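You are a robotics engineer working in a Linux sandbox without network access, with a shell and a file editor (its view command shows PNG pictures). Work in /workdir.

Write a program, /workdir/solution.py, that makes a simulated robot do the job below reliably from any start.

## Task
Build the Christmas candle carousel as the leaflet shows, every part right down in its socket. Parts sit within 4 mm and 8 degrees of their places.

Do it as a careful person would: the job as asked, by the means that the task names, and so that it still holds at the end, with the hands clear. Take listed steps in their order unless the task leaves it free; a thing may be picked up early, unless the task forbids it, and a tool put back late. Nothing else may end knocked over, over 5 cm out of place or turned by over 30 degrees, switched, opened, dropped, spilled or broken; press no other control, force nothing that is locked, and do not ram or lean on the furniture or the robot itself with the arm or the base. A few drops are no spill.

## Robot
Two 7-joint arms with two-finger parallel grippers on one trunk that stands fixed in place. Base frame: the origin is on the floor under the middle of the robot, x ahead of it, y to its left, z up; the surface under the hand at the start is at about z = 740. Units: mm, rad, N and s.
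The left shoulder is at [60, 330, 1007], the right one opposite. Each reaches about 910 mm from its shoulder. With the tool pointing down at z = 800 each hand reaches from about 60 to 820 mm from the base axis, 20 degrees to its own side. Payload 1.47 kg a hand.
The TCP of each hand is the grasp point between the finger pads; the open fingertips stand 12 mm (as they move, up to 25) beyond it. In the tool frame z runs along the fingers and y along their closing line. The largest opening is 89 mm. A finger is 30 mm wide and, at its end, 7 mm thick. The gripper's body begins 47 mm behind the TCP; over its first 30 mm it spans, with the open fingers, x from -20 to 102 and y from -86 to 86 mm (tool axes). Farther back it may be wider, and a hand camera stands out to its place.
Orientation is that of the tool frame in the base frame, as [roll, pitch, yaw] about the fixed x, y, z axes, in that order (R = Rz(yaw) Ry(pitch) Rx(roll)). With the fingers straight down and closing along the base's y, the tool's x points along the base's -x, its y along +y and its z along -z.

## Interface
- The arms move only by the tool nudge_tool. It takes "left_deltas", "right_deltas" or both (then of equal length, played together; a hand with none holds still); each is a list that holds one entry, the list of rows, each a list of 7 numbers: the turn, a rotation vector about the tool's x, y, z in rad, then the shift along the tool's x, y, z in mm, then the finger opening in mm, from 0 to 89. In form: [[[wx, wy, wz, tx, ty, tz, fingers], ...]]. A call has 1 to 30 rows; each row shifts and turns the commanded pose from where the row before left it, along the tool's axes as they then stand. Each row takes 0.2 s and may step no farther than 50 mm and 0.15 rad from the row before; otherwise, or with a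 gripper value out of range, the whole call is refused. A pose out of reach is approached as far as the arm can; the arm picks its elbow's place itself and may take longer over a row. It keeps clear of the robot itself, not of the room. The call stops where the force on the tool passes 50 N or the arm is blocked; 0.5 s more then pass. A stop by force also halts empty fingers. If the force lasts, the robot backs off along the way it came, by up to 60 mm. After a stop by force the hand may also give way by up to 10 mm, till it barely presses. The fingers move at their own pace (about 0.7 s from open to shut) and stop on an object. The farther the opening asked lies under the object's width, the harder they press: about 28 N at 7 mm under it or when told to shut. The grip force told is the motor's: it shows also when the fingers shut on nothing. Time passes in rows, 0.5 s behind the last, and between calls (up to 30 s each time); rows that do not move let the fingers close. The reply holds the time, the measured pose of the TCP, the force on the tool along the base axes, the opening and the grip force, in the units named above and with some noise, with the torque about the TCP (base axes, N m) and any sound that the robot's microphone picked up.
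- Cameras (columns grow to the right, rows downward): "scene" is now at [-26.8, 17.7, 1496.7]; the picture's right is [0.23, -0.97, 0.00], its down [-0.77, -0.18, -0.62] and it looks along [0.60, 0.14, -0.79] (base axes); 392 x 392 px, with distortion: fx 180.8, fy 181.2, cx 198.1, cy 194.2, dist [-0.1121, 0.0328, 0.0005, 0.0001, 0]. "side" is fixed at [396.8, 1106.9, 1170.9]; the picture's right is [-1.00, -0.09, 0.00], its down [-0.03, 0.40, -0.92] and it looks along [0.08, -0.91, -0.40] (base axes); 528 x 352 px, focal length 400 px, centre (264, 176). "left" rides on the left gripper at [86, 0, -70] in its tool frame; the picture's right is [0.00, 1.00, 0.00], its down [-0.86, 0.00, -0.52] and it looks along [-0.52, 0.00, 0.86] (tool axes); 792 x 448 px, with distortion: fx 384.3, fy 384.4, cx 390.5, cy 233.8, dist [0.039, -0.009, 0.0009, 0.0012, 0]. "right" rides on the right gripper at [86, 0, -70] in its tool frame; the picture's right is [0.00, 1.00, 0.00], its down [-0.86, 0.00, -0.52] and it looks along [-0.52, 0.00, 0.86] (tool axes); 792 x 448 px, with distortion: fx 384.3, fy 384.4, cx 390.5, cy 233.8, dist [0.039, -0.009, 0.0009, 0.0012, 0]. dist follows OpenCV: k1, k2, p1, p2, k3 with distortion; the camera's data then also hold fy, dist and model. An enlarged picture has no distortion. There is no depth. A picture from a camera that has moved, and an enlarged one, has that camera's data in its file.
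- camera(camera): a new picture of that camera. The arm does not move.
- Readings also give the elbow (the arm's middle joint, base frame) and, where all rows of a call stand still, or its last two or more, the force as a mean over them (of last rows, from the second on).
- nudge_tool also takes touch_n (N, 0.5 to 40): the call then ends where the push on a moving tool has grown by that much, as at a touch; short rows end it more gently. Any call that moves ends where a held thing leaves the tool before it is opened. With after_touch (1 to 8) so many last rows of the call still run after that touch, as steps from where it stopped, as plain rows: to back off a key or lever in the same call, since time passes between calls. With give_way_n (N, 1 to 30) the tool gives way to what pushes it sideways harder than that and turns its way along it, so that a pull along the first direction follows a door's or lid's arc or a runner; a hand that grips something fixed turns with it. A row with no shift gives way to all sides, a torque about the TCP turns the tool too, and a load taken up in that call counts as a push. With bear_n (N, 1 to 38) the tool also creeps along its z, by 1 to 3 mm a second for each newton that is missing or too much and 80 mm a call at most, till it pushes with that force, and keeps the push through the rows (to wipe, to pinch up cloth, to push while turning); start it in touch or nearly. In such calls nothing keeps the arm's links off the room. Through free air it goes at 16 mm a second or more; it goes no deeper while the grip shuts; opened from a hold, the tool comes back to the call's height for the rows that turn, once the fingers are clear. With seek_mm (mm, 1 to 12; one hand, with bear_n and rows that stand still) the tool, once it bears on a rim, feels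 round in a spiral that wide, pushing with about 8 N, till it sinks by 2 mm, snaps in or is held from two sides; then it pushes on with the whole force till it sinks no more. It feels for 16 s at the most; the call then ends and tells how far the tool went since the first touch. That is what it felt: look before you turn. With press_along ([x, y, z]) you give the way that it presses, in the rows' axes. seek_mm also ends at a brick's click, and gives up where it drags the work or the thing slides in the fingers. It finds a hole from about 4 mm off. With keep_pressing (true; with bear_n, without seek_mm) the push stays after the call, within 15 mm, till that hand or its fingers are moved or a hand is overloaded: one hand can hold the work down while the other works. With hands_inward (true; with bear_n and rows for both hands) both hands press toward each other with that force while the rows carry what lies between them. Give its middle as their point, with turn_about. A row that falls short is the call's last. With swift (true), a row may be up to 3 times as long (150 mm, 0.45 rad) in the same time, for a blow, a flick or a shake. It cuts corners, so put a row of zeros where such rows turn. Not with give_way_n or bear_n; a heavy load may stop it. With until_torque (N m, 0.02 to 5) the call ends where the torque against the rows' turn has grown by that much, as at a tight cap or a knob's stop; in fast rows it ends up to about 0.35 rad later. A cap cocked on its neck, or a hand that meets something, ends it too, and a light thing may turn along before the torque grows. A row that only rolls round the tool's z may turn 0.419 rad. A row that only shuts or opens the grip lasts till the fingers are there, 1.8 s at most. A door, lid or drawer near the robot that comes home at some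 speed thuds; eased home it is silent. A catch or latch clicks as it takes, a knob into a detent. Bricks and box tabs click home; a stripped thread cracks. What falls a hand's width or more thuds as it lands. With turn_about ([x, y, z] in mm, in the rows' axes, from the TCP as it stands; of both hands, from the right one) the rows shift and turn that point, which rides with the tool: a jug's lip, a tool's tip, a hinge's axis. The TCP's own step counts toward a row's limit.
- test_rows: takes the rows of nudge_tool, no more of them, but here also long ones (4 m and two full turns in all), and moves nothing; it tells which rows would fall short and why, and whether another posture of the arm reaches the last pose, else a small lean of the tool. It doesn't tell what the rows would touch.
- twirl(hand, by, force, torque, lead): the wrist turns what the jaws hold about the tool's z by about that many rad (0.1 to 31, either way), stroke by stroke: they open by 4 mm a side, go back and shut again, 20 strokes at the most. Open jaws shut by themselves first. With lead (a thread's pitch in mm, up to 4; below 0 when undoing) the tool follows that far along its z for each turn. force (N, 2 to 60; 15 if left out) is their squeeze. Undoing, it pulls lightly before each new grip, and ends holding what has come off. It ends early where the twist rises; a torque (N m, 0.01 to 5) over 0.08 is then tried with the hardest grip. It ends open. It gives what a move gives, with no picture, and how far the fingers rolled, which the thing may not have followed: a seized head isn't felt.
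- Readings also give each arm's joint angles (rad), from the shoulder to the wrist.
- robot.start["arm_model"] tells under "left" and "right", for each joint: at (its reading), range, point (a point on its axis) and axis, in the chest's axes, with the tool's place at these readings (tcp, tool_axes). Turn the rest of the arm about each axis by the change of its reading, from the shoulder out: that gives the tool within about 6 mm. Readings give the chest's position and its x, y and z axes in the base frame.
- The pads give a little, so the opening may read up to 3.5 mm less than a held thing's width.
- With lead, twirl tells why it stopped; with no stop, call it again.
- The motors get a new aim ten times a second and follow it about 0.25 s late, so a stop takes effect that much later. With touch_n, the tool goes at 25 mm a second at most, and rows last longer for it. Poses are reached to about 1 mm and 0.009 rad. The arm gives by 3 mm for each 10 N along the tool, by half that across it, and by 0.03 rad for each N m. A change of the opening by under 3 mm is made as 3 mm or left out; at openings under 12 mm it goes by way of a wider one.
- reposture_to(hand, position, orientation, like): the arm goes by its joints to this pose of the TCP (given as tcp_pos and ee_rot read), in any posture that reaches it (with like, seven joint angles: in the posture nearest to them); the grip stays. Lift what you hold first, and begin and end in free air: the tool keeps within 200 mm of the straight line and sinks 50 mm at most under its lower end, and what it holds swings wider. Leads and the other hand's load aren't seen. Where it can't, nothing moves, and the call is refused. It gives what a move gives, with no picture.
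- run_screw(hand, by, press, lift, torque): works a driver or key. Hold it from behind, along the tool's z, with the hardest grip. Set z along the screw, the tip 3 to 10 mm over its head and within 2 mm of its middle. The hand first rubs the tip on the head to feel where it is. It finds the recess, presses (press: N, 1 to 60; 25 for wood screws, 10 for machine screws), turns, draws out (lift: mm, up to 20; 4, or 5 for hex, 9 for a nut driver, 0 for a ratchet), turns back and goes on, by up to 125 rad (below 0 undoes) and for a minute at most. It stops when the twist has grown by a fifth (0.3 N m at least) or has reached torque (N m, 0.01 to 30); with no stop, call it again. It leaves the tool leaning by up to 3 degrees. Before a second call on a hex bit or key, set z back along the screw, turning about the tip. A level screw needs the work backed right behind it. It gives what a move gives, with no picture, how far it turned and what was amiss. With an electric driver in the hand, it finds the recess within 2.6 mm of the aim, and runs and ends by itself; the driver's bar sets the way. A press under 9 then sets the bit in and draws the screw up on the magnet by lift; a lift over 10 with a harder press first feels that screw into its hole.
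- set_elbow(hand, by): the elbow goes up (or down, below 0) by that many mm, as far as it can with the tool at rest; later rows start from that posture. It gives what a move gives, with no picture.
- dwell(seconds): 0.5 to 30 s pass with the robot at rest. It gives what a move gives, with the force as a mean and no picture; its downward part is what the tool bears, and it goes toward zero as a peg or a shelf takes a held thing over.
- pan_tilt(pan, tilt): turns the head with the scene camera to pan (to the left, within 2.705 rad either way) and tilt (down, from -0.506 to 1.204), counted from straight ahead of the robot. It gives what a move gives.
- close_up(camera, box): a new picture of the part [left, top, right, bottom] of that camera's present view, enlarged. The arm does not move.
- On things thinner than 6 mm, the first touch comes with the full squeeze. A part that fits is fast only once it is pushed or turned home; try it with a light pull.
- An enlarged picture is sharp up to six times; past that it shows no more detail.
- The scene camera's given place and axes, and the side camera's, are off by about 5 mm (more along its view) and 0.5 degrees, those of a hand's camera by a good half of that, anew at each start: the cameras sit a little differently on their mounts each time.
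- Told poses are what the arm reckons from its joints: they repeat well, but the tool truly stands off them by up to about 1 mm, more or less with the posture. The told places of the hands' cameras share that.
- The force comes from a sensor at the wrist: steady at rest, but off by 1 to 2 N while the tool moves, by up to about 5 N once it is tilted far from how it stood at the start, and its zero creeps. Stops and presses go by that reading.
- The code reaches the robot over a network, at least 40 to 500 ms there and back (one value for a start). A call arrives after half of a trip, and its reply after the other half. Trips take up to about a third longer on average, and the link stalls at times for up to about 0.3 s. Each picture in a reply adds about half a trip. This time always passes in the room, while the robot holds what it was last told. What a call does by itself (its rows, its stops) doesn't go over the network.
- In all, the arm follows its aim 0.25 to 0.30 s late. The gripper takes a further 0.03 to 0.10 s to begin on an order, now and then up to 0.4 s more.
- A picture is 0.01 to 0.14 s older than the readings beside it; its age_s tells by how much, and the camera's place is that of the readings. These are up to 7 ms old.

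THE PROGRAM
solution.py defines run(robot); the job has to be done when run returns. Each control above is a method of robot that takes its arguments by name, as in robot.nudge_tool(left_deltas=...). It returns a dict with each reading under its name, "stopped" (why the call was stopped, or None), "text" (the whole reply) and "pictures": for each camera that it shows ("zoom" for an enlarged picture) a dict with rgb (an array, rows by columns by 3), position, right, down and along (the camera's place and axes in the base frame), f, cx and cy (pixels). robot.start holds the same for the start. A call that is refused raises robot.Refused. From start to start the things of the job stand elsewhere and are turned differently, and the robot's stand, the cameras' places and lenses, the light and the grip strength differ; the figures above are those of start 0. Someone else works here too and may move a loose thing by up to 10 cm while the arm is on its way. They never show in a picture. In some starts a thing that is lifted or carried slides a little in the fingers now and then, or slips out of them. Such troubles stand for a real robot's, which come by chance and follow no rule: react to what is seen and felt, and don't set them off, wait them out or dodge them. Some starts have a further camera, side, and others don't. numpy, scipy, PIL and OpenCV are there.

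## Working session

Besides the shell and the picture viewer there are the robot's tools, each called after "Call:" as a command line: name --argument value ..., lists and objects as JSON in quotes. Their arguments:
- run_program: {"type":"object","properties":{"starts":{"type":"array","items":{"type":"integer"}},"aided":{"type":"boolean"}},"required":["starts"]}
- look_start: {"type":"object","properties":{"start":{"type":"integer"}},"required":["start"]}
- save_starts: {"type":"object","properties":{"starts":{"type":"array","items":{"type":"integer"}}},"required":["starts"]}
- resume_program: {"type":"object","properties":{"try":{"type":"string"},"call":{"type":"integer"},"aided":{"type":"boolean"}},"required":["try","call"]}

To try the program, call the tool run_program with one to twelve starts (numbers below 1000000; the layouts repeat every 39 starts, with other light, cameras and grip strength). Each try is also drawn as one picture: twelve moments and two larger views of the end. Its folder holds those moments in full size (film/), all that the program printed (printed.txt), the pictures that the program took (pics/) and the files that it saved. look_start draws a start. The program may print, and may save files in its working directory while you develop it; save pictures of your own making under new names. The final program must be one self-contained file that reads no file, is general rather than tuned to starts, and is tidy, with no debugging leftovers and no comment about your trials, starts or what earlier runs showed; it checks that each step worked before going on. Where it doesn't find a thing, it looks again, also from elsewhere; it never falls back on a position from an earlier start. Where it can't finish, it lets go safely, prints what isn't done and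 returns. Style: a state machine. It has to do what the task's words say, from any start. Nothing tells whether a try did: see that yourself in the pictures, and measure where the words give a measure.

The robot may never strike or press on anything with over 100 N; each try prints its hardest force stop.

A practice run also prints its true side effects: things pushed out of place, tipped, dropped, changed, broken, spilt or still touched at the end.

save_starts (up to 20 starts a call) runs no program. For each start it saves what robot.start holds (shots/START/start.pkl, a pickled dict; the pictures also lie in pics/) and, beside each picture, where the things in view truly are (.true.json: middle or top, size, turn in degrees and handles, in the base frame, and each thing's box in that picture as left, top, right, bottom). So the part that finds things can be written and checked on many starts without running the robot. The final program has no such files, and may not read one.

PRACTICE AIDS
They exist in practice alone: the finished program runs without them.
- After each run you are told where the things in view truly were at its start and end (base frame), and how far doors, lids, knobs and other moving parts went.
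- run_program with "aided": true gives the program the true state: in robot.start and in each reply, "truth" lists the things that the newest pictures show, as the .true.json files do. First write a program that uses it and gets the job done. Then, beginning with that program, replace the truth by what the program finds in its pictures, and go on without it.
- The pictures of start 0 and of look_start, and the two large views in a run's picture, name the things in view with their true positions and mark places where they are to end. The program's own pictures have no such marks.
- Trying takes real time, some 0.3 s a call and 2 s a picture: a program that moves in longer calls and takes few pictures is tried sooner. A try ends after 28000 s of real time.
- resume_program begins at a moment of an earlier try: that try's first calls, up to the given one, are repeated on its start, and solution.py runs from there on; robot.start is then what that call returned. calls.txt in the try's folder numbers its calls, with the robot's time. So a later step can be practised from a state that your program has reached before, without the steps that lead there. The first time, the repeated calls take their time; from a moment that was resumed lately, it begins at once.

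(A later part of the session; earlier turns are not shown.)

```bash
cd /workdir && wc -l src/* && ls && ls runs | tail -20
```

```text
   168 src/a_geom.py
   159 src/b_models.py
   248 src/c_fit.py
   219 src/d_arm.py
   426 src/e_find.py
   452 src/f_plan.py
   248 src/g_work.py
   320 src/h_job.py
  2240 total
build.py
dev.py
devrun.py
dry.py
e1.py
e10.py
e11.py
e2.py
e3.py
e4.py
e5.py
e6.py
e7.py
e8.py
e9.py
ed.py
explib.py
hv.py
lg.py
lv.py
mont.py
mv.py
nv.sh
off.py
ov.py
pics
pm.py
rot.py
rp.py
runs
shots
solution.py
src
st.py
start0
sv.py
t1.py
t10.py
t11.py
t12.py
t13.py
t14.py
t15.py
t16.py
t17.py
t18.py
t19.py
t2.py
t20.py
t21.py
t22.py
t23.py
t24.py
t25.py
t26.py
t27.py
t28.py
t29.py
t3.py
t30.py
t31.py
t32.py
t33.py
t34.py
t35.py
t36.py
t37.py
t4.py
t5.py
t6.py
t7.py
t8.py
t9.py
tmp
topmap.py
x1.py
x2.py
x3.py
zv.py
024_start14
024_start15
024_start19
024_start2
024_start20
024_start34
024_start37
024_start8
025_start41
025_start45
025_start47
025_start48
025_start54
025_start56
025_start58
025_start59
025_start63
025_start70
025_start74
025_start76
```

```bash
cd /workdir && cat src/a_geom.py src/b_models.py
```

```text
import copy
import enum
import functools
import itertools

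import cv2
import numpy as np
from scipy import ndimage, optimize
from scipy.spatial import cKDTree
from scipy.spatial.transform import Rotation

PI = np.pi
X, Y, Z = np.eye(3)


# ---------------------------------------------------------------- rigid motions

def rot(vector):
    return Rotation.from_rotvec(vector).as_matrix()


def rotvec(R):
    return Rotation.from_matrix(R).as_rotvec()


def frame(p=(0, 0, 0), R=None):
    T = np.eye(4)
    T[:3, 3] = p
    if R is not None:
        T[:3, :3] = R
    return T


def flat(x, y, z, yaw=0.0):
    return frame((x, y, z), rot(Z * yaw))


def inv(T):
    return frame(-T[:3, :3].T @ T[:3, 3], T[:3, :3].T)


def apply(T, points):
    return np.asarray(points, float) @ T[:3, :3].T + T[:3, 3]


def shifted(T, by):
    return frame(T[:3, 3] + by, T[:3, :3])


def turned(T, vector, about):
    """T turned by a rotation vector about a point."""
    R = rot(vector)
    return frame(about + R @ (T[:3, 3] - about), R @ T[:3, :3])


def unit(v):
    return v / np.maximum(np.linalg.norm(v, axis=-1, keepdims=True), 1e-12)


def norm(v):
    return float(np.linalg.norm(v))


def heading(angle):
    return np.array([np.cos(angle), np.sin(angle), 0.0])


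def bearing_of(v):
    return float(np.arctan2(v[1], v[0]))


def wrap(angle, period=2 * PI):
    return (angle + period / 2) % period - period / 2


def angle_between(a, b):
    return float(np.arctan2(norm(np.cross(a, b)), np.dot(a, b)))


def swing(a, b):
    """The shortest rotation vector that takes direction a to b."""
    return unit(np.cross(a, b)) * angle_between(a, b)


# ---------------------------------------------------------------- meshes

class Mesh:
    """Triangles with a material each, and the edges that can show in a picture."""

    def __init__(self, *pieces):
        starts = np.cumsum([0] + [len(p[0]) for p in pieces])
        self.V = np.vstack([p[0] for p in pieces])
        self.pieces = [p[0] for p in pieces]
        self.F = np.vstack([p[1] + s for p, s in zip(pieces, starts)])
        self.material = np.concatenate([np.full(len(p[1]), p[2]) for p in pieces])
        a, b, c = (self.V[self.F[:, k]] for k in range(3))
        across = np.cross(b - a, c - a)
        self.area = np.linalg.norm(across, axis=1) / 2
        self.normal = unit(across)
        faces = {}
        for k, (i, j, m) in enumerate(self.F):
            if self.area[k] > 1e-6:
                for edge in ((i, j), (j, m), (m, i)):
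                    faces.setdefault((min(edge), max(edge)), []).append(k)
        self.E = np.array(list(faces))
        self.sides = np.array([(f[0], f[-1]) for f in faces.values()])
        bend = np.sum(self.normal[self.sides[:, 0]] * self.normal[self.sides[:, 1]], 1)
        self.crease = (bend < 0.8) | (self.sides[:, 0] == self.sides[:, 1])
        self.middle = (self.V.min(0) + self.V.max(0)) / 2
        self.radius = np.linalg.norm(self.V - self.middle, axis=1).max()
        self.samples = {}

    def surface(self, spacing):
        """Points spread over the surface, with the face that each lies on."""
        if spacing not in self.samples:
            random = np.random.default_rng(0)
            count = int(12 * self.area.sum() / spacing ** 2) + 1
            face = random.choice(len(self.F), count, p=self.area / self.area.sum())
            points = np.einsum('nk,nkd->nd', random.dirichlet([1, 1, 1], count), self.V[self.F[face]])
            _, keep = np.unique(np.round(points / spacing), axis=0, return_index=True)
            self.samples[spacing] = points[keep], face[keep]
        return self.samples[spacing]


def lathe(profile, material, at=(0, 0), n=32):
    """A solid of revolution; the profile (radius, z) runs outward along the bottom and then up."""
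    a = np.arange(n) * 2 * PI / n
    grow = 2 / (1 + np.cos(PI / n))
    V = np.vstack([np.c_[at[0] + grow * r * np.cos(a), at[1] + grow * r * np.sin(a), np.full(n, z)]
                   for r, z in profile])
    i, j = np.arange(n), (np.arange(n) + 1) % n
    F = []
    for k in range(len(profile) - 1):
        low, high = k * n, k * n + n
        if profile[k][0] == 0:
            F.append(np.c_[np.full(n, low), high + j, high + i])
        elif profile[k + 1][0] == 0:
            F.append(np.c_[low + i, low + j, np.full(n, high)])
        else:
            F += [np.c_[low + i, low + j, high + j], np.c_[low + i, high + j, high + i]]
    return V, np.vstack(F), material


def prism(outline, low, high, material, T=np.eye(4)):
    """An upright prism on a counter-clockwise outline that can be seen whole from its middle."""
    outline = np.asarray(outline, float)
    n = len(outline)
    ring = np.vstack([outline, outline.mean(0)])
    V = np.vstack([np.c_[ring, np.full(n + 1, low)], np.c_[ring, np.full(n + 1, high)]])
    i, j, m = np.arange(n), (np.arange(n) + 1) % n, np.full(n, n)
    up = n + 1
    F = np.vstack([np.c_[m, j, i], np.c_[i, j, j + up], np.c_[i, j + up, i + up], np.c_[m, i, j] + up])
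    return apply(T, V), F, material


def block(xs, ys, zs, material, T=np.eye(4)):
    return prism([(xs[0], ys[0]), (xs[1], ys[0]), (xs[1], ys[1]), (xs[0], ys[1])], *zs, material, T)


def patch(outline, z, material, T=np.eye(4)):
    """A mark on a face that looks up, such as a stripe or the mouth of a hole."""
    n = len(outline)
    V = np.c_[np.asarray(outline, float), np.full(n, z)]
    return apply(T, V), np.c_[np.zeros(n - 2, int), np.arange(1, n - 1), np.arange(2, n)], material


def ring_of(radius, count, phase=0.0):
    return [radius * heading(phase + 2 * PI * k / count)[:2] for k in range(count)]


# ---------------------------------------------------------------- the parts (mm, in their own axes)

TABLE, WOOD, RED, BROWN, BRASS, WHITE, FIR, DARK = range(8)

SOCKET_RADIUS, CUP_RADIUS, RING_RADIUS, HOLE_RADIUS = 69.0, 85.0, 31.0, 21.0
SHAFT_TOP = 185.0
NECK = 5.8 * Z
BLADE = frame(NECK, rot(X * np.radians(28)))


def square(x, y, half):
    return [(x - half, y - half), (x + half, y - half), (x + half, y + half), (x - half, y + half)]


def base_mesh():
    socket = [(11, 20), (11, 32.7), (10, 33.7), (4.15, 33.7), (4.15, 21)]
    cup = [(13.5, 20), (13.5, 20.7), (9.9, 20.7), (9.9, 36), (8.25, 36), (7.6, 35), (7.6, 21)]
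    return Mesh(lathe([(0, 0), (100, 0), (100, 16.8), (97, 20), (0, 20)], BROWN, n=64),
                lathe([(8, 20), (8, 42), (4.2, 42), (2.6, 40), (2.6, 21)], BRASS, n=24),
                *[lathe(socket, RED, at, n=24) for at in ring_of(SOCKET_RADIUS, 4, PI / 4)],
                *[lathe(cup, BRASS, at, n=24) for at in ring_of(CUP_RADIUS, 4)])


def turntable_mesh():
    ring = [(14.05, 30), (14.05, 36.4), (12.4, 36.4), (12.0, 35.6), (12.0, 30)]
    return Mesh(lathe([(0, 0), (1.7, 0), (2.4, 0.8), (2.4, 24)], BRASS, n=12),
                lathe([(0, 24), (48, 24), (48, 29.2), (47.2, 30), (0, 30)], WHITE, n=48),
                lathe([(6.9, 30), (6.9, 58.5), (5, 60.7), (0, 60.7)], WOOD, n=24),
                lathe([(2.35, 60.7), (2.35, 184.2), (1.6, 185), (0, 185)], BRASS, n=16),
                *[lathe(ring, RED, at) for at in ring_of(RING_RADIUS, 3)])


def tree_mesh():
    crown = [(8.8, 10.3), (13.45, 13.2), (13.45, 17.1), (9.8, 25.5), (11.45, 26.3), (11.45, 30.3),
             (8, 39), (9, 41.3), (9, 43.7), (0.75, 59), (0, 59)]
    return Mesh(lathe([(0, 0), (11.1, 0), (11.1, 8.3), (8.8, 10.3)], WOOD, n=24), lathe(crown, FIR, n=24))


def post_mesh():
    half = [(0, 0), (2.8, 0), (4, 1.2), (4, 12), (8, 12), (8, 20), (5.5, 24.2), (7.85, 29), (5.9, 34.5),
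            (6.95, 50), (7.35, 67)]
    return Mesh(lathe(half + [(r, 134 - z) for r, z in half[-2::-1]], WOOD, n=20))


def cross_mesh():
    def boss(hole, radius, at=(0, 0)):
        return lathe([(hole, 12), (hole, 0), (radius, 0), (radius, 12), (hole, 12)], RED, at, n=24)

    arms = [block((11, 60), (-8, 8), (0.1, 11.9), RED, flat(0, 0, 0, PI / 4 + k * PI / 2)) for k in range(4)]
    return Mesh(boss(2.8, 15), *arms, *[boss(4.35, 12.5, at) for at in ring_of(SOCKET_RADIUS, 4, PI / 4)])


def candle_mesh():
    return Mesh(lathe([(0, 0), (6, 0), (6.9, 1), (6.9, 66.9), (4, 70), (0, 70)], RED, n=20),
                lathe([(0.6, 70), (0.6, 77), (0, 77)], WHITE, n=6))


def hub_mesh():
    holes = [patch(square(HOLE_RADIUS, 0, 3.12), 20.02, DARK, flat(0, 0, 0, k * PI / 3)) for k in range(6)]
    return Mesh(lathe([(0, 0), (28, 0), (28, 20), (0, 20)], WOOD, n=48), *holes)


def vane_mesh():
    half = [(30, 11.05), (84.4, 22), (91.4, 21.1), (96.7, 17.3), (99.45, 12.4), (100.15, 7.5)]
    stripe = [(80.1, -17), (87.1, -18), (87.1, 18), (80.1, 17)]
    return Mesh(block((-3.03, 3.03), (-3.03, 3.03), (-13.5, 0), WOOD),
                block((-3.65, 33.8), (-3.95, 3.95), (0, 11.65), WOOD),
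                prism([(x, -y) for x, y in half] + half[::-1], -0.95, 0.95, WOOD, BLADE),
                *[patch(stripe, 0.98, RED, BLADE @ frame(R=rot(X * side))) for side in (0, PI)])


def post_rack_mesh():
    return Mesh(block((-90.3, 90.3), (-42.7, 42.7), (0, 18), WOOD))


def vane_rack_mesh():
    return Mesh(block((-90.4, 90.4), (-25.4, 25.4), (0, 22), WOOD))


def stand_mesh():
    return Mesh(block((-37.7, 37.7), (-37.7, 37.7), (0, 24), WOOD))


def leaflet_mesh():
    board = frame((0, 0, 1), rot(-Y * np.radians(60)))
    return Mesh(block((0, 193), (-210, 210), (0, 2), WHITE), block((0, 297), (-210, 210), (-3, 1), WHITE, board))


def fingertip(gap):
    """How far the fingertips stand beyond the TCP at this opening."""
    return float(np.sqrt(54.9 ** 2 - (gap / 2 - 9) ** 2)) - 29.9


def finger_boxes(gap):
    """One finger's pad, blade, backing, pivot and link, then the other's, as (x, y, z) spans in the tool frame."""
    tip, inner = fingertip(gap) - 0.4, gap / 2
    one = [((-14.3, 14.3), (inner, inner + 2), (tip - 37, tip - 1.2)),
           ((-15, 15), (inner + 2, inner + 7.1), (tip - 37, tip)),
           ((-10, 10), (inner + 7.1, inner + 13.3), (tip - 37, tip - 12.3)),
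           ((-15, 15), (inner, inner + 22), (tip - 56, tip - 35)),
           ((-15, 15), (inner, 55 + 0.36 * gap), (-75, tip - 54))]
    return one + [(xs, (-ys[1], -ys[0]), zs) for xs, ys, zs in one]


def finger_mesh(gap, grow=0.0, pieces=5):
    return Mesh(*[block(*np.add(spans, (-grow, grow)), DARK)
                  for k, spans in enumerate(finger_boxes(gap)) if k % 5 < pieces])


class Kind:
    """A kind of thing: its shape, how many there are, and the ways in which it may stand or lie.

    period is the turn about its own z that leaves it the same (0 if any does). Each rest is a
    rotation and the height at which the thing is best seen from above when it rests so.
    """

    def __init__(self, name, mesh, count, period, rests, slots=()):
        self.name, self.mesh, self.count, self.period, self.slots = name, mesh, count, period, slots
        self.rests = [(self.resting(Rotation.from_euler('xyz', (roll, pitch, 0), degrees=True).as_matrix()), height)
                      for roll, pitch, height in rests]

    def resting(self, R):
        return frame((0, 0, -np.min(self.mesh.V @ R[2])), R)


TREE = Kind('tree', tree_mesh(), 3, 0, [(0, 0, 20), (0, 99, 15)])
POST = Kind('post', post_mesh(), 4, 0, [(0, 90, 10)])
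CANDLE = Kind('candle', candle_mesh(), 4, 0, [(0, 0, 20), (0, 90, 10)])
VANE = Kind('vane', vane_mesh(), 6, 2 * PI, [(-29.4, 10, 12), (152, 5.3, 6)])
CROSS = Kind('cross', cross_mesh(), 1, PI / 2, [(0, 0, 10)])
HUB = Kind('hub', hub_mesh(), 1, PI / 3, [(0, 0, 20)])
TURNTABLE = Kind('turntable', turntable_mesh(), 1, 2 * PI / 3, [(0, 0, 30), (0, 26.6, 25), (0, 106.4, 40)])
BASE = Kind('base', base_mesh(), 1, PI / 2, [(0, 0, 20)])
POST_RACK = Kind('post rack', post_rack_mesh(), 1, PI, [(0, 0, 20)],
                 [(kind, frame((x, y, z))) for kind, z in ((POST, 7), (CANDLE, 5))
                  for x in (-69, -23, 23, 69) for y in (-24, 24)])
VANE_RACK = Kind('vane rack', vane_rack_mesh(), 1, PI, [(0, 0, 20)],
                 [(VANE, flat(x, 18 * side, 22.2, side * PI / 2)) for x in (-64, 0, 64) for side in (-1, 1)])
STAND = Kind('stand', stand_mesh(), 1, PI / 2, [(0, 0, 20)])
LEAFLET = Kind('leaflet', leaflet_mesh(), 1, 2 * PI, [(0, 0, 0)])


class Seats:
    """Where a kind of part goes: the kind that holds it, the poses in that one's axes, and how deep it goes in."""

    def __init__(self, holder, poses, depth):
        self.holder, self.poses, self.depth = holder, poses, depth


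SEATS = {
    TURNTABLE: Seats(BASE, [frame((0, 0, 20))], 22),
    TREE: Seats(TURNTABLE, [frame((*at, 30)) for at in ring_of(RING_RADIUS, 3)], 6.4),
    POST: Seats(BASE, [frame((*at, 21.7)) for at in ring_of(SOCKET_RADIUS, 4, PI / 4)], 12),
    CROSS: Seats(BASE, [frame((0, 0, 143.7))], 12),
    CANDLE: Seats(BASE, [frame((*at, 20)) for at in ring_of(CUP_RADIUS, 4)], 16),
    HUB: Seats(CROSS, [frame((0, 0, 47.3))], 14),
    VANE: Seats(HUB, [flat(0, 0, 0, k * PI / 3) @ frame((HOLE_RADIUS, 0, 20.1)) for k in range(6)], 13.5)}
```

```bash
cd /workdir && cat src/f_plan.py
```

```text
# ---------------------------------------------------------------- keeping clear

# The gripper's palm, body, plug, camera bracket and camera, on the side of positive y.
HAND_BOXES = [((-20, 20), (0, 52), (-75, -47)), ((-38, 38), (0, 54), (-150, -75)), ((-56, -30), (0, 18), (-123, -81)),
              ((38, 90), (0, 9), (-125, -88)), ((74, 114), (0, 24), (-102, -64))]
FAR = 30.0
TALLEST = 260.0


def hand_boxes(gap):
    return np.array(finger_boxes(gap)[:5] + HAND_BOXES, np.float32)


def hand_corners(gap):
    corners = np.array([corner for box in hand_boxes(gap) for corner in itertools.product(*box)])
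    return np.vstack([corners, corners * [1, -1, 1]])


def carried(poses, points):
    """The points as they lie at each of the poses."""
    return points @ poses[:, :3, :3].transpose(0, 2, 1) + poses[:, None, :3, 3]


def within(points, low, high):
    return np.logical_and.reduce([(points[:, d] > low[d]) & (points[:, d] < high[d]) for d in range(3)])


def hand_distance(poses, gap, cloud):
    """How near the hand comes to a cloud of points at each pose, up to FAR."""
    boxes, corners = hand_boxes(gap), carried(poses, hand_corners(gap))
    low, high = boxes[..., 0], boxes[..., 1]
    cloud = cloud[within(cloud, corners.min((0, 1)) - FAR, corners.max((0, 1)) + FAR)]
    out = np.full(len(poses), FAR)
    for k, pose in enumerate(poses):
        local = ((cloud - pose[:3, 3]) @ pose[:3, :3]).astype(np.float32)
        local[:, 1] = np.abs(local[:, 1])
        local = local[within(local, low.min(0) - FAR, high.max(0) + FAR)]
        if len(local):
            squares = sum(np.maximum(np.maximum(low[:, d, None] - local[:, d], local[:, d] - high[:, d, None]), 0) ** 2
                          for d in range(3))
            out[k] = min(FAR, np.sqrt(squares.min()))
    return out


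def arm_spheres(kinematics, q):
    """Centres and radii of spheres that enclose the arm and its hand; the first two are at the shoulder."""
    R, p, points, axes = kinematics.forward(q)
    shoulder, elbow, wrist = points[:, 1], points[:, 3], points[:, 5]
    forearm = axes[:, 4] * np.sign(np.sum(axes[:, 4] * (wrist - elbow), 1))[:, None]
    spheres = [(shoulder, 100), (shoulder - 150 * Z, 80), ((shoulder + elbow) / 2, 95), (elbow, 100)]
    spheres += [(wrist - d * forearm, 58) for d in (0, 60, 120, 180, 240)]
    spheres += [(wrist + d * axes[:, 5], 50) for d in (-45, 45)]
    spheres += [(p - d * R[:, :, 2], 46) for d in (175, 225, 265)]
    spheres += [(p + R @ at, radius) for at, radius in (((0, 0, -90), 90), ((90, 0, -85), 40), ((0, 0, -10), 60))]
    return np.stack([centre for centre, _ in spheres], 1), np.array([radius for _, radius in spheres])


class Obstacles:
    """What one arm has to keep clear of: the things on the table, the table, walls behind it and the other arm."""

    def __init__(self, scene, arm, *without):
        self.arm = arm
        self.cloud = scene.cloud(*without)
        self.level = TABLE_Z if scene.things else TABLE_Z + TALLEST
        self.tree = cKDTree(self.cloud)
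        across = np.array([-np.inf, np.inf]) if scene.table is None else scene.table[:, 1]
        self.walls = (across.min() - 100, across.max() + 100)
        other = arm.other
        centres, self.other_radii = arm_spheres(other.kinematics, np.array([other.joints if other.parked is None
                                                                           else other.parked]))
        self.other = centres[0]

    def room(self, q):
        """The room round the arm's links in each posture."""
        centres, radii = arm_spheres(self.arm.kinematics, q)
        apart = np.linalg.norm(centres[:, :, None] - self.other, axis=3) - radii[:, None] - self.other_radii
        own = np.linalg.norm(centres[:, 9:, None] - centres[:, None, :2], axis=3) - radii[9:, None] - radii[:2]
        walls = np.minimum(centres[..., 1] - self.walls[0], self.walls[1] - centres[..., 1]) - radii
        links = centres[:, 2:-3]
        things = np.minimum(self.tree.query(links, distance_upper_bound=100 + FAR)[0], links[..., 2] - self.level)
        return np.minimum.reduce([apart.min((1, 2)) - 20, own.min((1, 2)), walls.min(1), (things - radii[2:-3]).min(1)])

    def hand(self, poses, gap):
        return hand_distance(poses, gap, self.cloud)

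    def load(self, poses, points):
        """The room round points that ride with the tool."""
        world = carried(poses, points)
        return np.minimum(self.tree.query(world, distance_upper_bound=FAR)[0], world[..., 2] - TABLE_Z).min(1)


def height_over_table(poses, gap):
    return carried(poses, hand_corners(gap))[..., 2].min(1) - TABLE_Z


# ---------------------------------------------------------------- ways through the air

class Way:
    """Plans a way from one posture to another, as low and short as is safe, on straight lines of the joints."""

    def __init__(self, obstacles, start, goal, gap, load=None):
        self.obstacles, self.kinematics, self.gap, self.load = obstacles, obstacles.arm.kinematics, gap, load
        self.ends = np.array([start, goal])
        self.probes = np.array([(0, 0, 25), (110, 0, -70)] + ([] if load is None else [load[load[:, 2].argmax()]]))
        self.end_room, self.end_trace = self.room(self.ends), self.trace(self.ends)
        self.margin = 22

    def trace(self, q):
        return carried(self.kinematics.poses(q), self.probes)

    def room(self, q):
        obstacles, poses = self.obstacles, self.kinematics.poses(q)
        amounts = [obstacles.room(q), obstacles.hand(poses, self.gap),
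                   height_over_table(poses, self.gap) + TABLE_Z - obstacles.level]
        if self.load is not None:
            amounts.append(obstacles.load(poses, self.load))
        return np.minimum.reduce(amounts)

    def is_free(self, a, b):
        """Whether the way keeps its margin; near the ends it may be as tight as they are."""
        length = np.linalg.norm(np.diff(self.trace(np.linspace(a, b, 9)), axis=0), axis=2).sum(0).max()
        q = np.linspace(a, b, int(length / 12) + 3)
        for part in (q[2::5], q):
            away = np.linalg.norm(self.trace(part)[:, None] - self.end_trace, axis=3).max(2)
            needed = np.min(np.minimum(0.75 * self.end_room, self.end_room) - 0.5 + away * self.margin / 180, axis=1)
            if np.any(self.room(part) < np.minimum(needed, self.margin)):
                return False
        return True

    def moved(self, q, shifts):
        """The postures that the arm freely gets to from this one by shifting the tool, each with its shift."""
        pose = self.kinematics.poses(q[None])[0]
        found, reached = self.kinematics.solve([shifted(pose, by) for by in shifts], np.tile(q, (len(shifts), 1)))
        return [(found[k], shifts[k]) for k in np.nonzero(reached)[0] if self.is_free(q, found[k])]

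    def exits(self, q):
        pose = self.kinematics.poses(q[None])[0]
        inward = unit((self.kinematics.shoulder - pose[:3, 3]) * [1, 1, 0])
        shifts = [up * Z + side for up in (0, 45, 90, 140, 200, 270, 340) if pose[2, 3] + up < 1200 or up == 0
                  for side in (0 * Z, -70 * pose[:3, 2], 60 * inward, 150 * inward)]
        return [(q, 0 * Z)] + self.moved(q, shifts[1:])

    def over(self):
        """A way up from the start, across, and down to the goal."""
        start, goal = self.ends
        if self.is_free(start, goal):
            return [goal]
        pairs = sorted(itertools.product(self.exits(start), self.exits(goal)),
                       key=lambda pair: np.hypot(norm(pair[0][1]), norm(pair[1][1])))
        return next(([a, b, goal] for (a, _), (b, _) in pairs[:200] if self.is_free(a, b)), None)

    def around(self):
        """A way that is felt out from both ends in random steps, for a hand that is hemmed in."""
        random = np.random.default_rng(0)
        trees = [[[q]] for q in self.ends]
        for k in range(160):
            tree = trees[k % 2]
            path = tree[random.integers(len(tree))]
            tree += [path + [q] for q, _ in self.moved(path[-1], random.normal((0, 0, 40), 55, (2, 3)))]
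            out, back = (max(paths[-4:], key=lambda path: self.trace(path[-1][None])[0, 0, 2]) for paths in trees)
            if self.is_free(out[-1], back[-1]):
                return out[1:] + back[::-1]
        return None

    def plan(self):
        """The postures to go through, or None."""
        if self.end_room[1] < 0:
            return None
        way = self.over()
        self.margin = 10
        return way or self.over() or self.around()


# ---------------------------------------------------------------- grips

class Grip:
    """Where the tool stands in a part's axes, how wide the part is there, and how poor a hold that is.

    then is the grip that comes of this one when the fingers shut: a part that is pinched askew rolls.
    """

    def __init__(self, pose, width, opening, cost, then=None):
        self.pose, self.width, self.opening, self.cost, self.then = pose, width, opening, cost, then or self


# For each kind: the points to pinch, the camera's azimuths there, the widest that the pads may meet,
# and how much wider the fingers open.
PINCHES = {
    BASE: ([(0, 0, 34)], [0], 16.5, 14),
    TURNTABLE: ([(0, 0, z) for z in (167, 130, 90)], [0], 5, 16),
    TREE: ([(0, 0, z) for z in (15, 22, 28)], [0], 27.5, 10),
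    POST: ([(0, 0, z) for z in (113, 67)], [0], 16.5, 12),
    CROSS: ([(*(33 * heading(PI / 4))[:2], 6)], [PI / 4, -3 * PI / 4], 16.5, 12),
    CANDLE: ([(0, 0, z) for z in (56, 45)], [0], 14.5, 11),
    HUB: ([(0, 0, 10)], [0], 56.5, 14),
    VANE: ([(x, 0, 6) for x in (11, 6)], [PI, 0], 8.2, 8)}
LIFT = 45.0
LEANS = (-75, -60, -45, -30, -20, -10, 0, 10, 20, 30, 45, 60, 75, 90)


@functools.lru_cache(maxsize=None)
def grips_of(kind):
    """The sound grips on a kind of part, best first."""
    pinches, azimuths, widest, extra = PINCHES[kind]
    points = kind.mesh.surface(2 if kind is BASE else 1)[0]
    coarse = kind.mesh.surface(3)[0]
    found = []
    for pinch, azimuth, lean, depth in itertools.product(pinches, azimuths, LEANS, (17, 12, 8, 5, 3, 1.5, 0, -3)):
        R = tool_axes(azimuth, np.radians(lean))
        tip = fingertip(widest) - 1.6
        pose = frame(pinch - R[:, 2] * (tip - depth), R)
        x, y, z = apply(inv(pose), points).T
        inset = np.minimum.reduce([14.3 - np.abs(x), tip - z, z - tip + 35])
        between = (inset > 0) & (np.abs(y) < widest / 2 + extra / 2)
        width = 2 * np.abs(y[between]).max(initial=0)
        touch = between & (np.abs(y) > width / 2 - 0.3)
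        nearby = (inset > -2) & (np.abs(y) < widest / 2 + extra / 2)
        if (0.8 * widest < width < widest and inset[touch].max() > 2.5 and 2 * np.abs(y[nearby]).max() < width + 0.4
                and hand_distance(pose[None], width + extra, coarse)[0] > 3.4):
            cost = 4 / inset[touch].max() + 8 / (np.hypot(np.ptp(x[touch]), np.ptp(z[touch])) + 3)
            cost += (lean / 40) ** 2 + 0.3 * pinches.index(pinch) + (kind is VANE) * 1.5 * azimuths.index(azimuth)
            found.append(Grip(pose, width, width + extra, cost))
    kept = []
    for grip in sorted(found, key=lambda grip: grip.cost):
        if all(np.abs((grip.pose - other.pose) * [20, 20, 20, 1]).max() > 1.4 for other in kept):
            kept.append(grip)
    return kept


def best_first(grips):
    return sorted(grips, key=lambda grip: grip.cost)


def fitting_grips(kind):
    """The grips for fitting a part in; those are poor in which it hides its tip or its seat from the camera."""
    def blind(grip):
        camera = apply(grip.pose, (86, 0, -70))[0]
        return kind is VANE and camera > -48 or kind is TREE and camera < 20

    return best_first(Grip(grip.pose, grip.width, grip.opening, grip.cost + 6 * blind(grip)) for grip in grips_of(kind))


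def askew(grip, roll, pin_up):
    """A grip on a vane's neck that is taken up with the fingers rolled about the neck."""
    square_on = turned(grip.pose, X * PI * pin_up, NECK)
    pose = turned(square_on, X * np.radians(roll), NECK)
    neck = VANE.mesh.surface(1)[0]
    _, y, z = apply(inv(pose), neck[neck[:, 0] < 29]).T
    width = 2 * np.abs(y[z < fingertip(grip.width) + 1]).max()
    cost = grip.cost + 0.5 + (roll / 35) ** 4
    return Grip(pose, width, width + 8, cost, Grip(square_on, grip.width, width + 8, cost))


def carrying_grips(thing):
    """The grips that do for a short carry from one place on the table to another."""
    grips = grips_of(thing.kind)
    if thing.kind is not VANE:
        return grips
    rolled = [askew(grip, roll, thing.pin_up) for grip in grips for roll in (-15, 15, 30, 42)]
    return best_first(rolled if thing.pin_up else grips + rolled)


def flipping_grips():
    """The grips on a vane that lies pin up in which the fingers point well toward its blade."""
    return best_first(askew(grip, roll, True) for grip in grips_of(VANE) for roll in (15, 28)
                      if grip.pose[0, 0] < 0 and 0.45 < grip.pose[0, 2] < 0.75)


def equivalents(kind, pose):
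    """The poses that a hand cannot tell from this one."""
    if kind is VANE:
        return [pose]
    if kind is CROSS:
        return [pose @ flat(0, 0, 0, k * PI / 2) for k in range(4)]
    if pose[2, 2] < 0.99:
        pose = pose @ flat(0, 0, 0, bearing_of(pose[2, :3]))
    flips = [np.eye(4), frame((0, 0, 134), rot(Y * PI))] if kind is POST and abs(pose[2, 2]) < 0.9 else [np.eye(4)]
    return [pose @ flip @ flat(0, 0, 0, k * PI / 12) for flip in flips for k in range(24)]


def upward(tool):
    """The direction in the plane between the fingers that is nearest to straight up."""
    across = tool[..., :3, 1]
    return unit(Z - across * across[..., 2:])


class Stance:
    """A tool pose at a part, and the pose and posture from which the hand comes down to it.

    index tells which of the part's poses it is for.
    """

    def __init__(self, index, part, tool, hover, posture, cost):
        self.index, self.part, self.tool, self.hover, self.posture, self.cost = index, part, tool, hover, posture, cost


def stances(obstacles, parts, grip, rise, penalties=0.0, margin=2.5, best_only=True):
    """The ways to have this grip on a part in these poses, coming from rise mm above, best first."""
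    arm = obstacles.arm
    kinematics = arm.kinematics
    tools = np.array(parts) @ grip.pose
    low = np.minimum(height_over_table(tools, grip.width), height_over_table(tools, grip.opening))
    wrist = np.linalg.norm(tools[:, :3, 3] - 247 * tools[:, :3, 2] - kinematics.shoulder, axis=1)
    k = np.nonzero((low > margin / 2) & (wrist < 740 - 2 * margin) & (tools[:, 2, 2] < -0.15))[0]
    if len(k):
        k = k[obstacles.hand(tools[k], grip.opening) > margin]
    if len(k) == 0:
        return []
    hovers = tools[k].copy()
    hovers[:, :3, 3] += rise * upward(hovers)
    q, reached = kinematics.solve(tools[k])
    above, reached_above = kinematics.solve(hovers, q, rounds=10)
    mishaps = sum(np.abs((tools - pose) * [60, 60, 60, 1]).max((1, 2)) < 20 for pose in arm.mishaps)
    cost = np.maximum(kinematics.strain(q), kinematics.strain(above))
    cost += (1.5 / np.maximum(low, 1) + 3 * mishaps + penalties)[k]
    found = []
    for j in sorted(np.nonzero(reached & reached_above)[0], key=lambda j: cost[j]):
        if best_only and found and cost[j] + 0.2 > found[0].cost:
            break
        line = np.linspace(tools[k[j]], hovers[j], int(rise / 12) + 2)
        room = min(obstacles.hand(line, grip.opening).min(), obstacles.room(np.array([q[j], above[j]])).min())
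        if room > margin:
            found.append(Stance(k[j], parts[k[j]], tools[k[j]], hovers[j], above[j], cost[j] + 8 / room - 8 / FAR))
            found.sort(key=lambda stance: stance.cost)
    return found


class Transfer:
    def __init__(self, thing, arm, grip, pick, place):
        self.thing, self.arm, self.grip, self.pick, self.place = thing, arm, grip, pick, place
        self.cost = grip.cost + pick.cost + place.cost


def plan_transfer(scene, arms, thing, grips, goals, rise, penalties=0.0):
    """The best way for one hand to take a thing and put it in one of the goal poses, or None."""
    best = None
    sources = equivalents(thing.kind, thing.pose)
    obstacles = {arm: Obstacles(scene, arm, thing) for arm in arms}
    for grip, arm in itertools.product(grips, arms):
        if best and best.cost < 1.5 * grip.cost + 0.5 * (best.cost - best.grip.cost) - 0.5 * best.grip.cost:
            break
        for pick in stances(obstacles[arm], sources, grip, LIFT)[:1]:
            for place in stances(obstacles[arm], goals, grip.then, rise, penalties)[:1]:
                best = min(filter(None, [best, Transfer(thing, arm, grip, pick, place)]), key=lambda t: t.cost)
    return best


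def free_spots(scene, thing, radius):
    """A grid of places on the table, and the room round a circle of this radius at each."""
    low, high = scene.table.min(0), scene.table.max(0)
    grid = np.array(list(itertools.product(np.arange(low[0], high[0], 12), np.arange(low[1], high[1], 12))))
    room = cKDTree(scene.cloud(thing)[:, :2]).query(grid)[0]
    return grid, np.minimum(room, [scene.on_table(spot) + 15 for spot in grid]) - radius


def distances(arms, spots):
    return [np.linalg.norm(spots - arm.kinematics.shoulder[:2], axis=1) for arm in arms]


def table_poses(scene, arms, thing, rest):
    """Free poses just over the table for a thing that rests so, twelve turns at each place."""
    middle = apply(rest, thing.kind.mesh.middle) * [1, 1, 0]
    grid, room = free_spots(scene, thing, np.linalg.norm((apply(rest, thing.kind.mesh.V) - middle)[:, :2], axis=1).max())
    far = distances(arms, grid)
    merit = np.minimum(room, 45) - 0.25 * sum(np.maximum(0, d - 560) + np.maximum(0, 420 - d) for d in far)
    merit[room < 8] = -np.inf
    spots = []
    while len(spots) < 6 and merit.max() > -np.inf:
        spots.append(grid[merit.argmax()])
        merit[np.linalg.norm(grid - spots[-1], axis=1) < 90] = -np.inf
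    return [flat(*spot, TABLE_Z, k * PI / 6) @ frame(-middle) @ rest for spot in spots for k in range(12)]


def plan_relay(scene, arms, thing, grips, goals, rise):
    """Poses in which to set a thing down so that a hand can go on to the goals, and the cost of going on."""
    kind = thing.kind
    rest = kind.rests[int(thing.pin_up)][0]
    poses = table_poses(scene, arms, thing, rest)
    costs = np.full(len(poses), np.inf)
    for arm in arms if poses else ():
        obstacles, useful = Obstacles(scene, arm, thing), 0
        for grip in grips:
            for place in stances(obstacles, goals, grip.then, rise)[:1]:
                picks = stances(obstacles, poses, grip, LIFT, best_only=False)
                useful += bool(picks)
                for pick in picks:
                    costs[pick.index] = min(costs[pick.index], grip.cost + pick.cost + place.cost)
            if useful == 3:
                break
    if kind.period == 0 and rest[2, 2] > 0.999 or kind in (HUB, TURNTABLE):
        costs = np.repeat(costs.reshape(-1, 12).min(1), 12)
    if thing.pin_up:
        poses = [pose @ inv(rest) @ kind.resting(rot(X * PI)) for pose in poses]
    return [shifted(pose, 2 * Z) for pose, cost in zip(poses, costs) if cost < np.inf], costs[costs < np.inf]


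def on_blade_poses(scene, arms, thing):
    """Poses in which a vane stands on its blade's tip, leaning over a free place where it can lie pin down."""
    standing = shifted(VANE.resting(rot(Y * np.radians(70))), (85, 0, 3))
    return [flat(*pose[:2, 3], TABLE_Z, bearing_of(pose[:3, 0])) @ standing
            for pose in table_poses(scene, arms, thing, VANE.rests[0][0])]


def swing_down(stance):
    """The tool's track that lays a standing vane down, dragging its tip a little, and the vane's last pose."""
    pinch = NECK + 9 * X
    start, ahead = apply(stance.part, pinch), unit(stance.part[:3, 0] * [1, 1, 0])
    across, length = np.cross(Z, ahead), 90.0
    first, last = np.arccos(-stance.part[2, 0]), np.radians(78)
    track = []
    for share in np.linspace(0, 1, 9):
        angle = first + share * (last - first)
        back = length * (np.sin(angle) - np.sin(first)) + 25 * np.sqrt(share)
        down = length * (np.cos(first) - np.cos(angle)) + 3
        track.append(shifted(turned(stance.tool, across * share * np.radians(55), start), -back * ahead - down * Z))
    lying = turned(stance.part, -across * (last - first), start)
    return np.array(track), shifted(lying, apply(track[-1] @ inv(stance.tool), start) - start)


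def plan_flip(scene, arms, arm, grip):
    """The best stance from which to swing the held vane down, or None."""
    obstacles, options = Obstacles(scene, arm, arm.held), []
    for stance in stances(obstacles, on_blade_poses(scene, arms, arm.held), grip, LIFT, best_only=False):
        track, postures = swing_down(stance)[0], [stance.posture]
        for pose in track:
            (posture,), (reached,) = arm.kinematics.solve([pose], postures[-1:], rounds=10)
            if not reached or np.abs(posture - postures[-1]).max() > 0.5:
                break
            postures.append(posture)
        else:
            room = min(obstacles.hand(track, grip.opening).min(), obstacles.room(np.array(postures)).min())
            if room > 10:
                options.append((stance.cost + arm.kinematics.strain(np.array(postures)).max() + 30 / room, stance))
    return min(options, key=lambda option: option[0])[1] if options else None


def better_base_poses(scene, arms):
    """Poses of the base that both hands would reach clearly better than where it stands, or none."""
    base = scene.one(BASE)
    grid, room = free_spots(scene, base, 100)
    spots = np.vstack([base.pose[:2, 3], grid[room > 12]])
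    left, right = distances(arms, spots)
    cost = np.maximum(0, np.minimum(left, right) - 580) / 10 + np.maximum(0, left - 590) / 25
    cost += np.clip((right - 600) / 30, 0, 2.5) + np.maximum(0, 450 - np.minimum(left, right)) / 20
    cost[1:] += 1.5 + 25 / room[room > 12] + np.linalg.norm(spots[1:] - spots[0], axis=1) / 50
    best = cost.argmin()
    if best == 0:
        return []
    nearer = arms[int(right[best] < left[best])].kinematics.shoulder
    return [flat(*spots[best], TABLE_Z, bearing_of(spots[best] - nearer[:2]) + PI / 4 + k * PI / 2) for k in range(4)]
```

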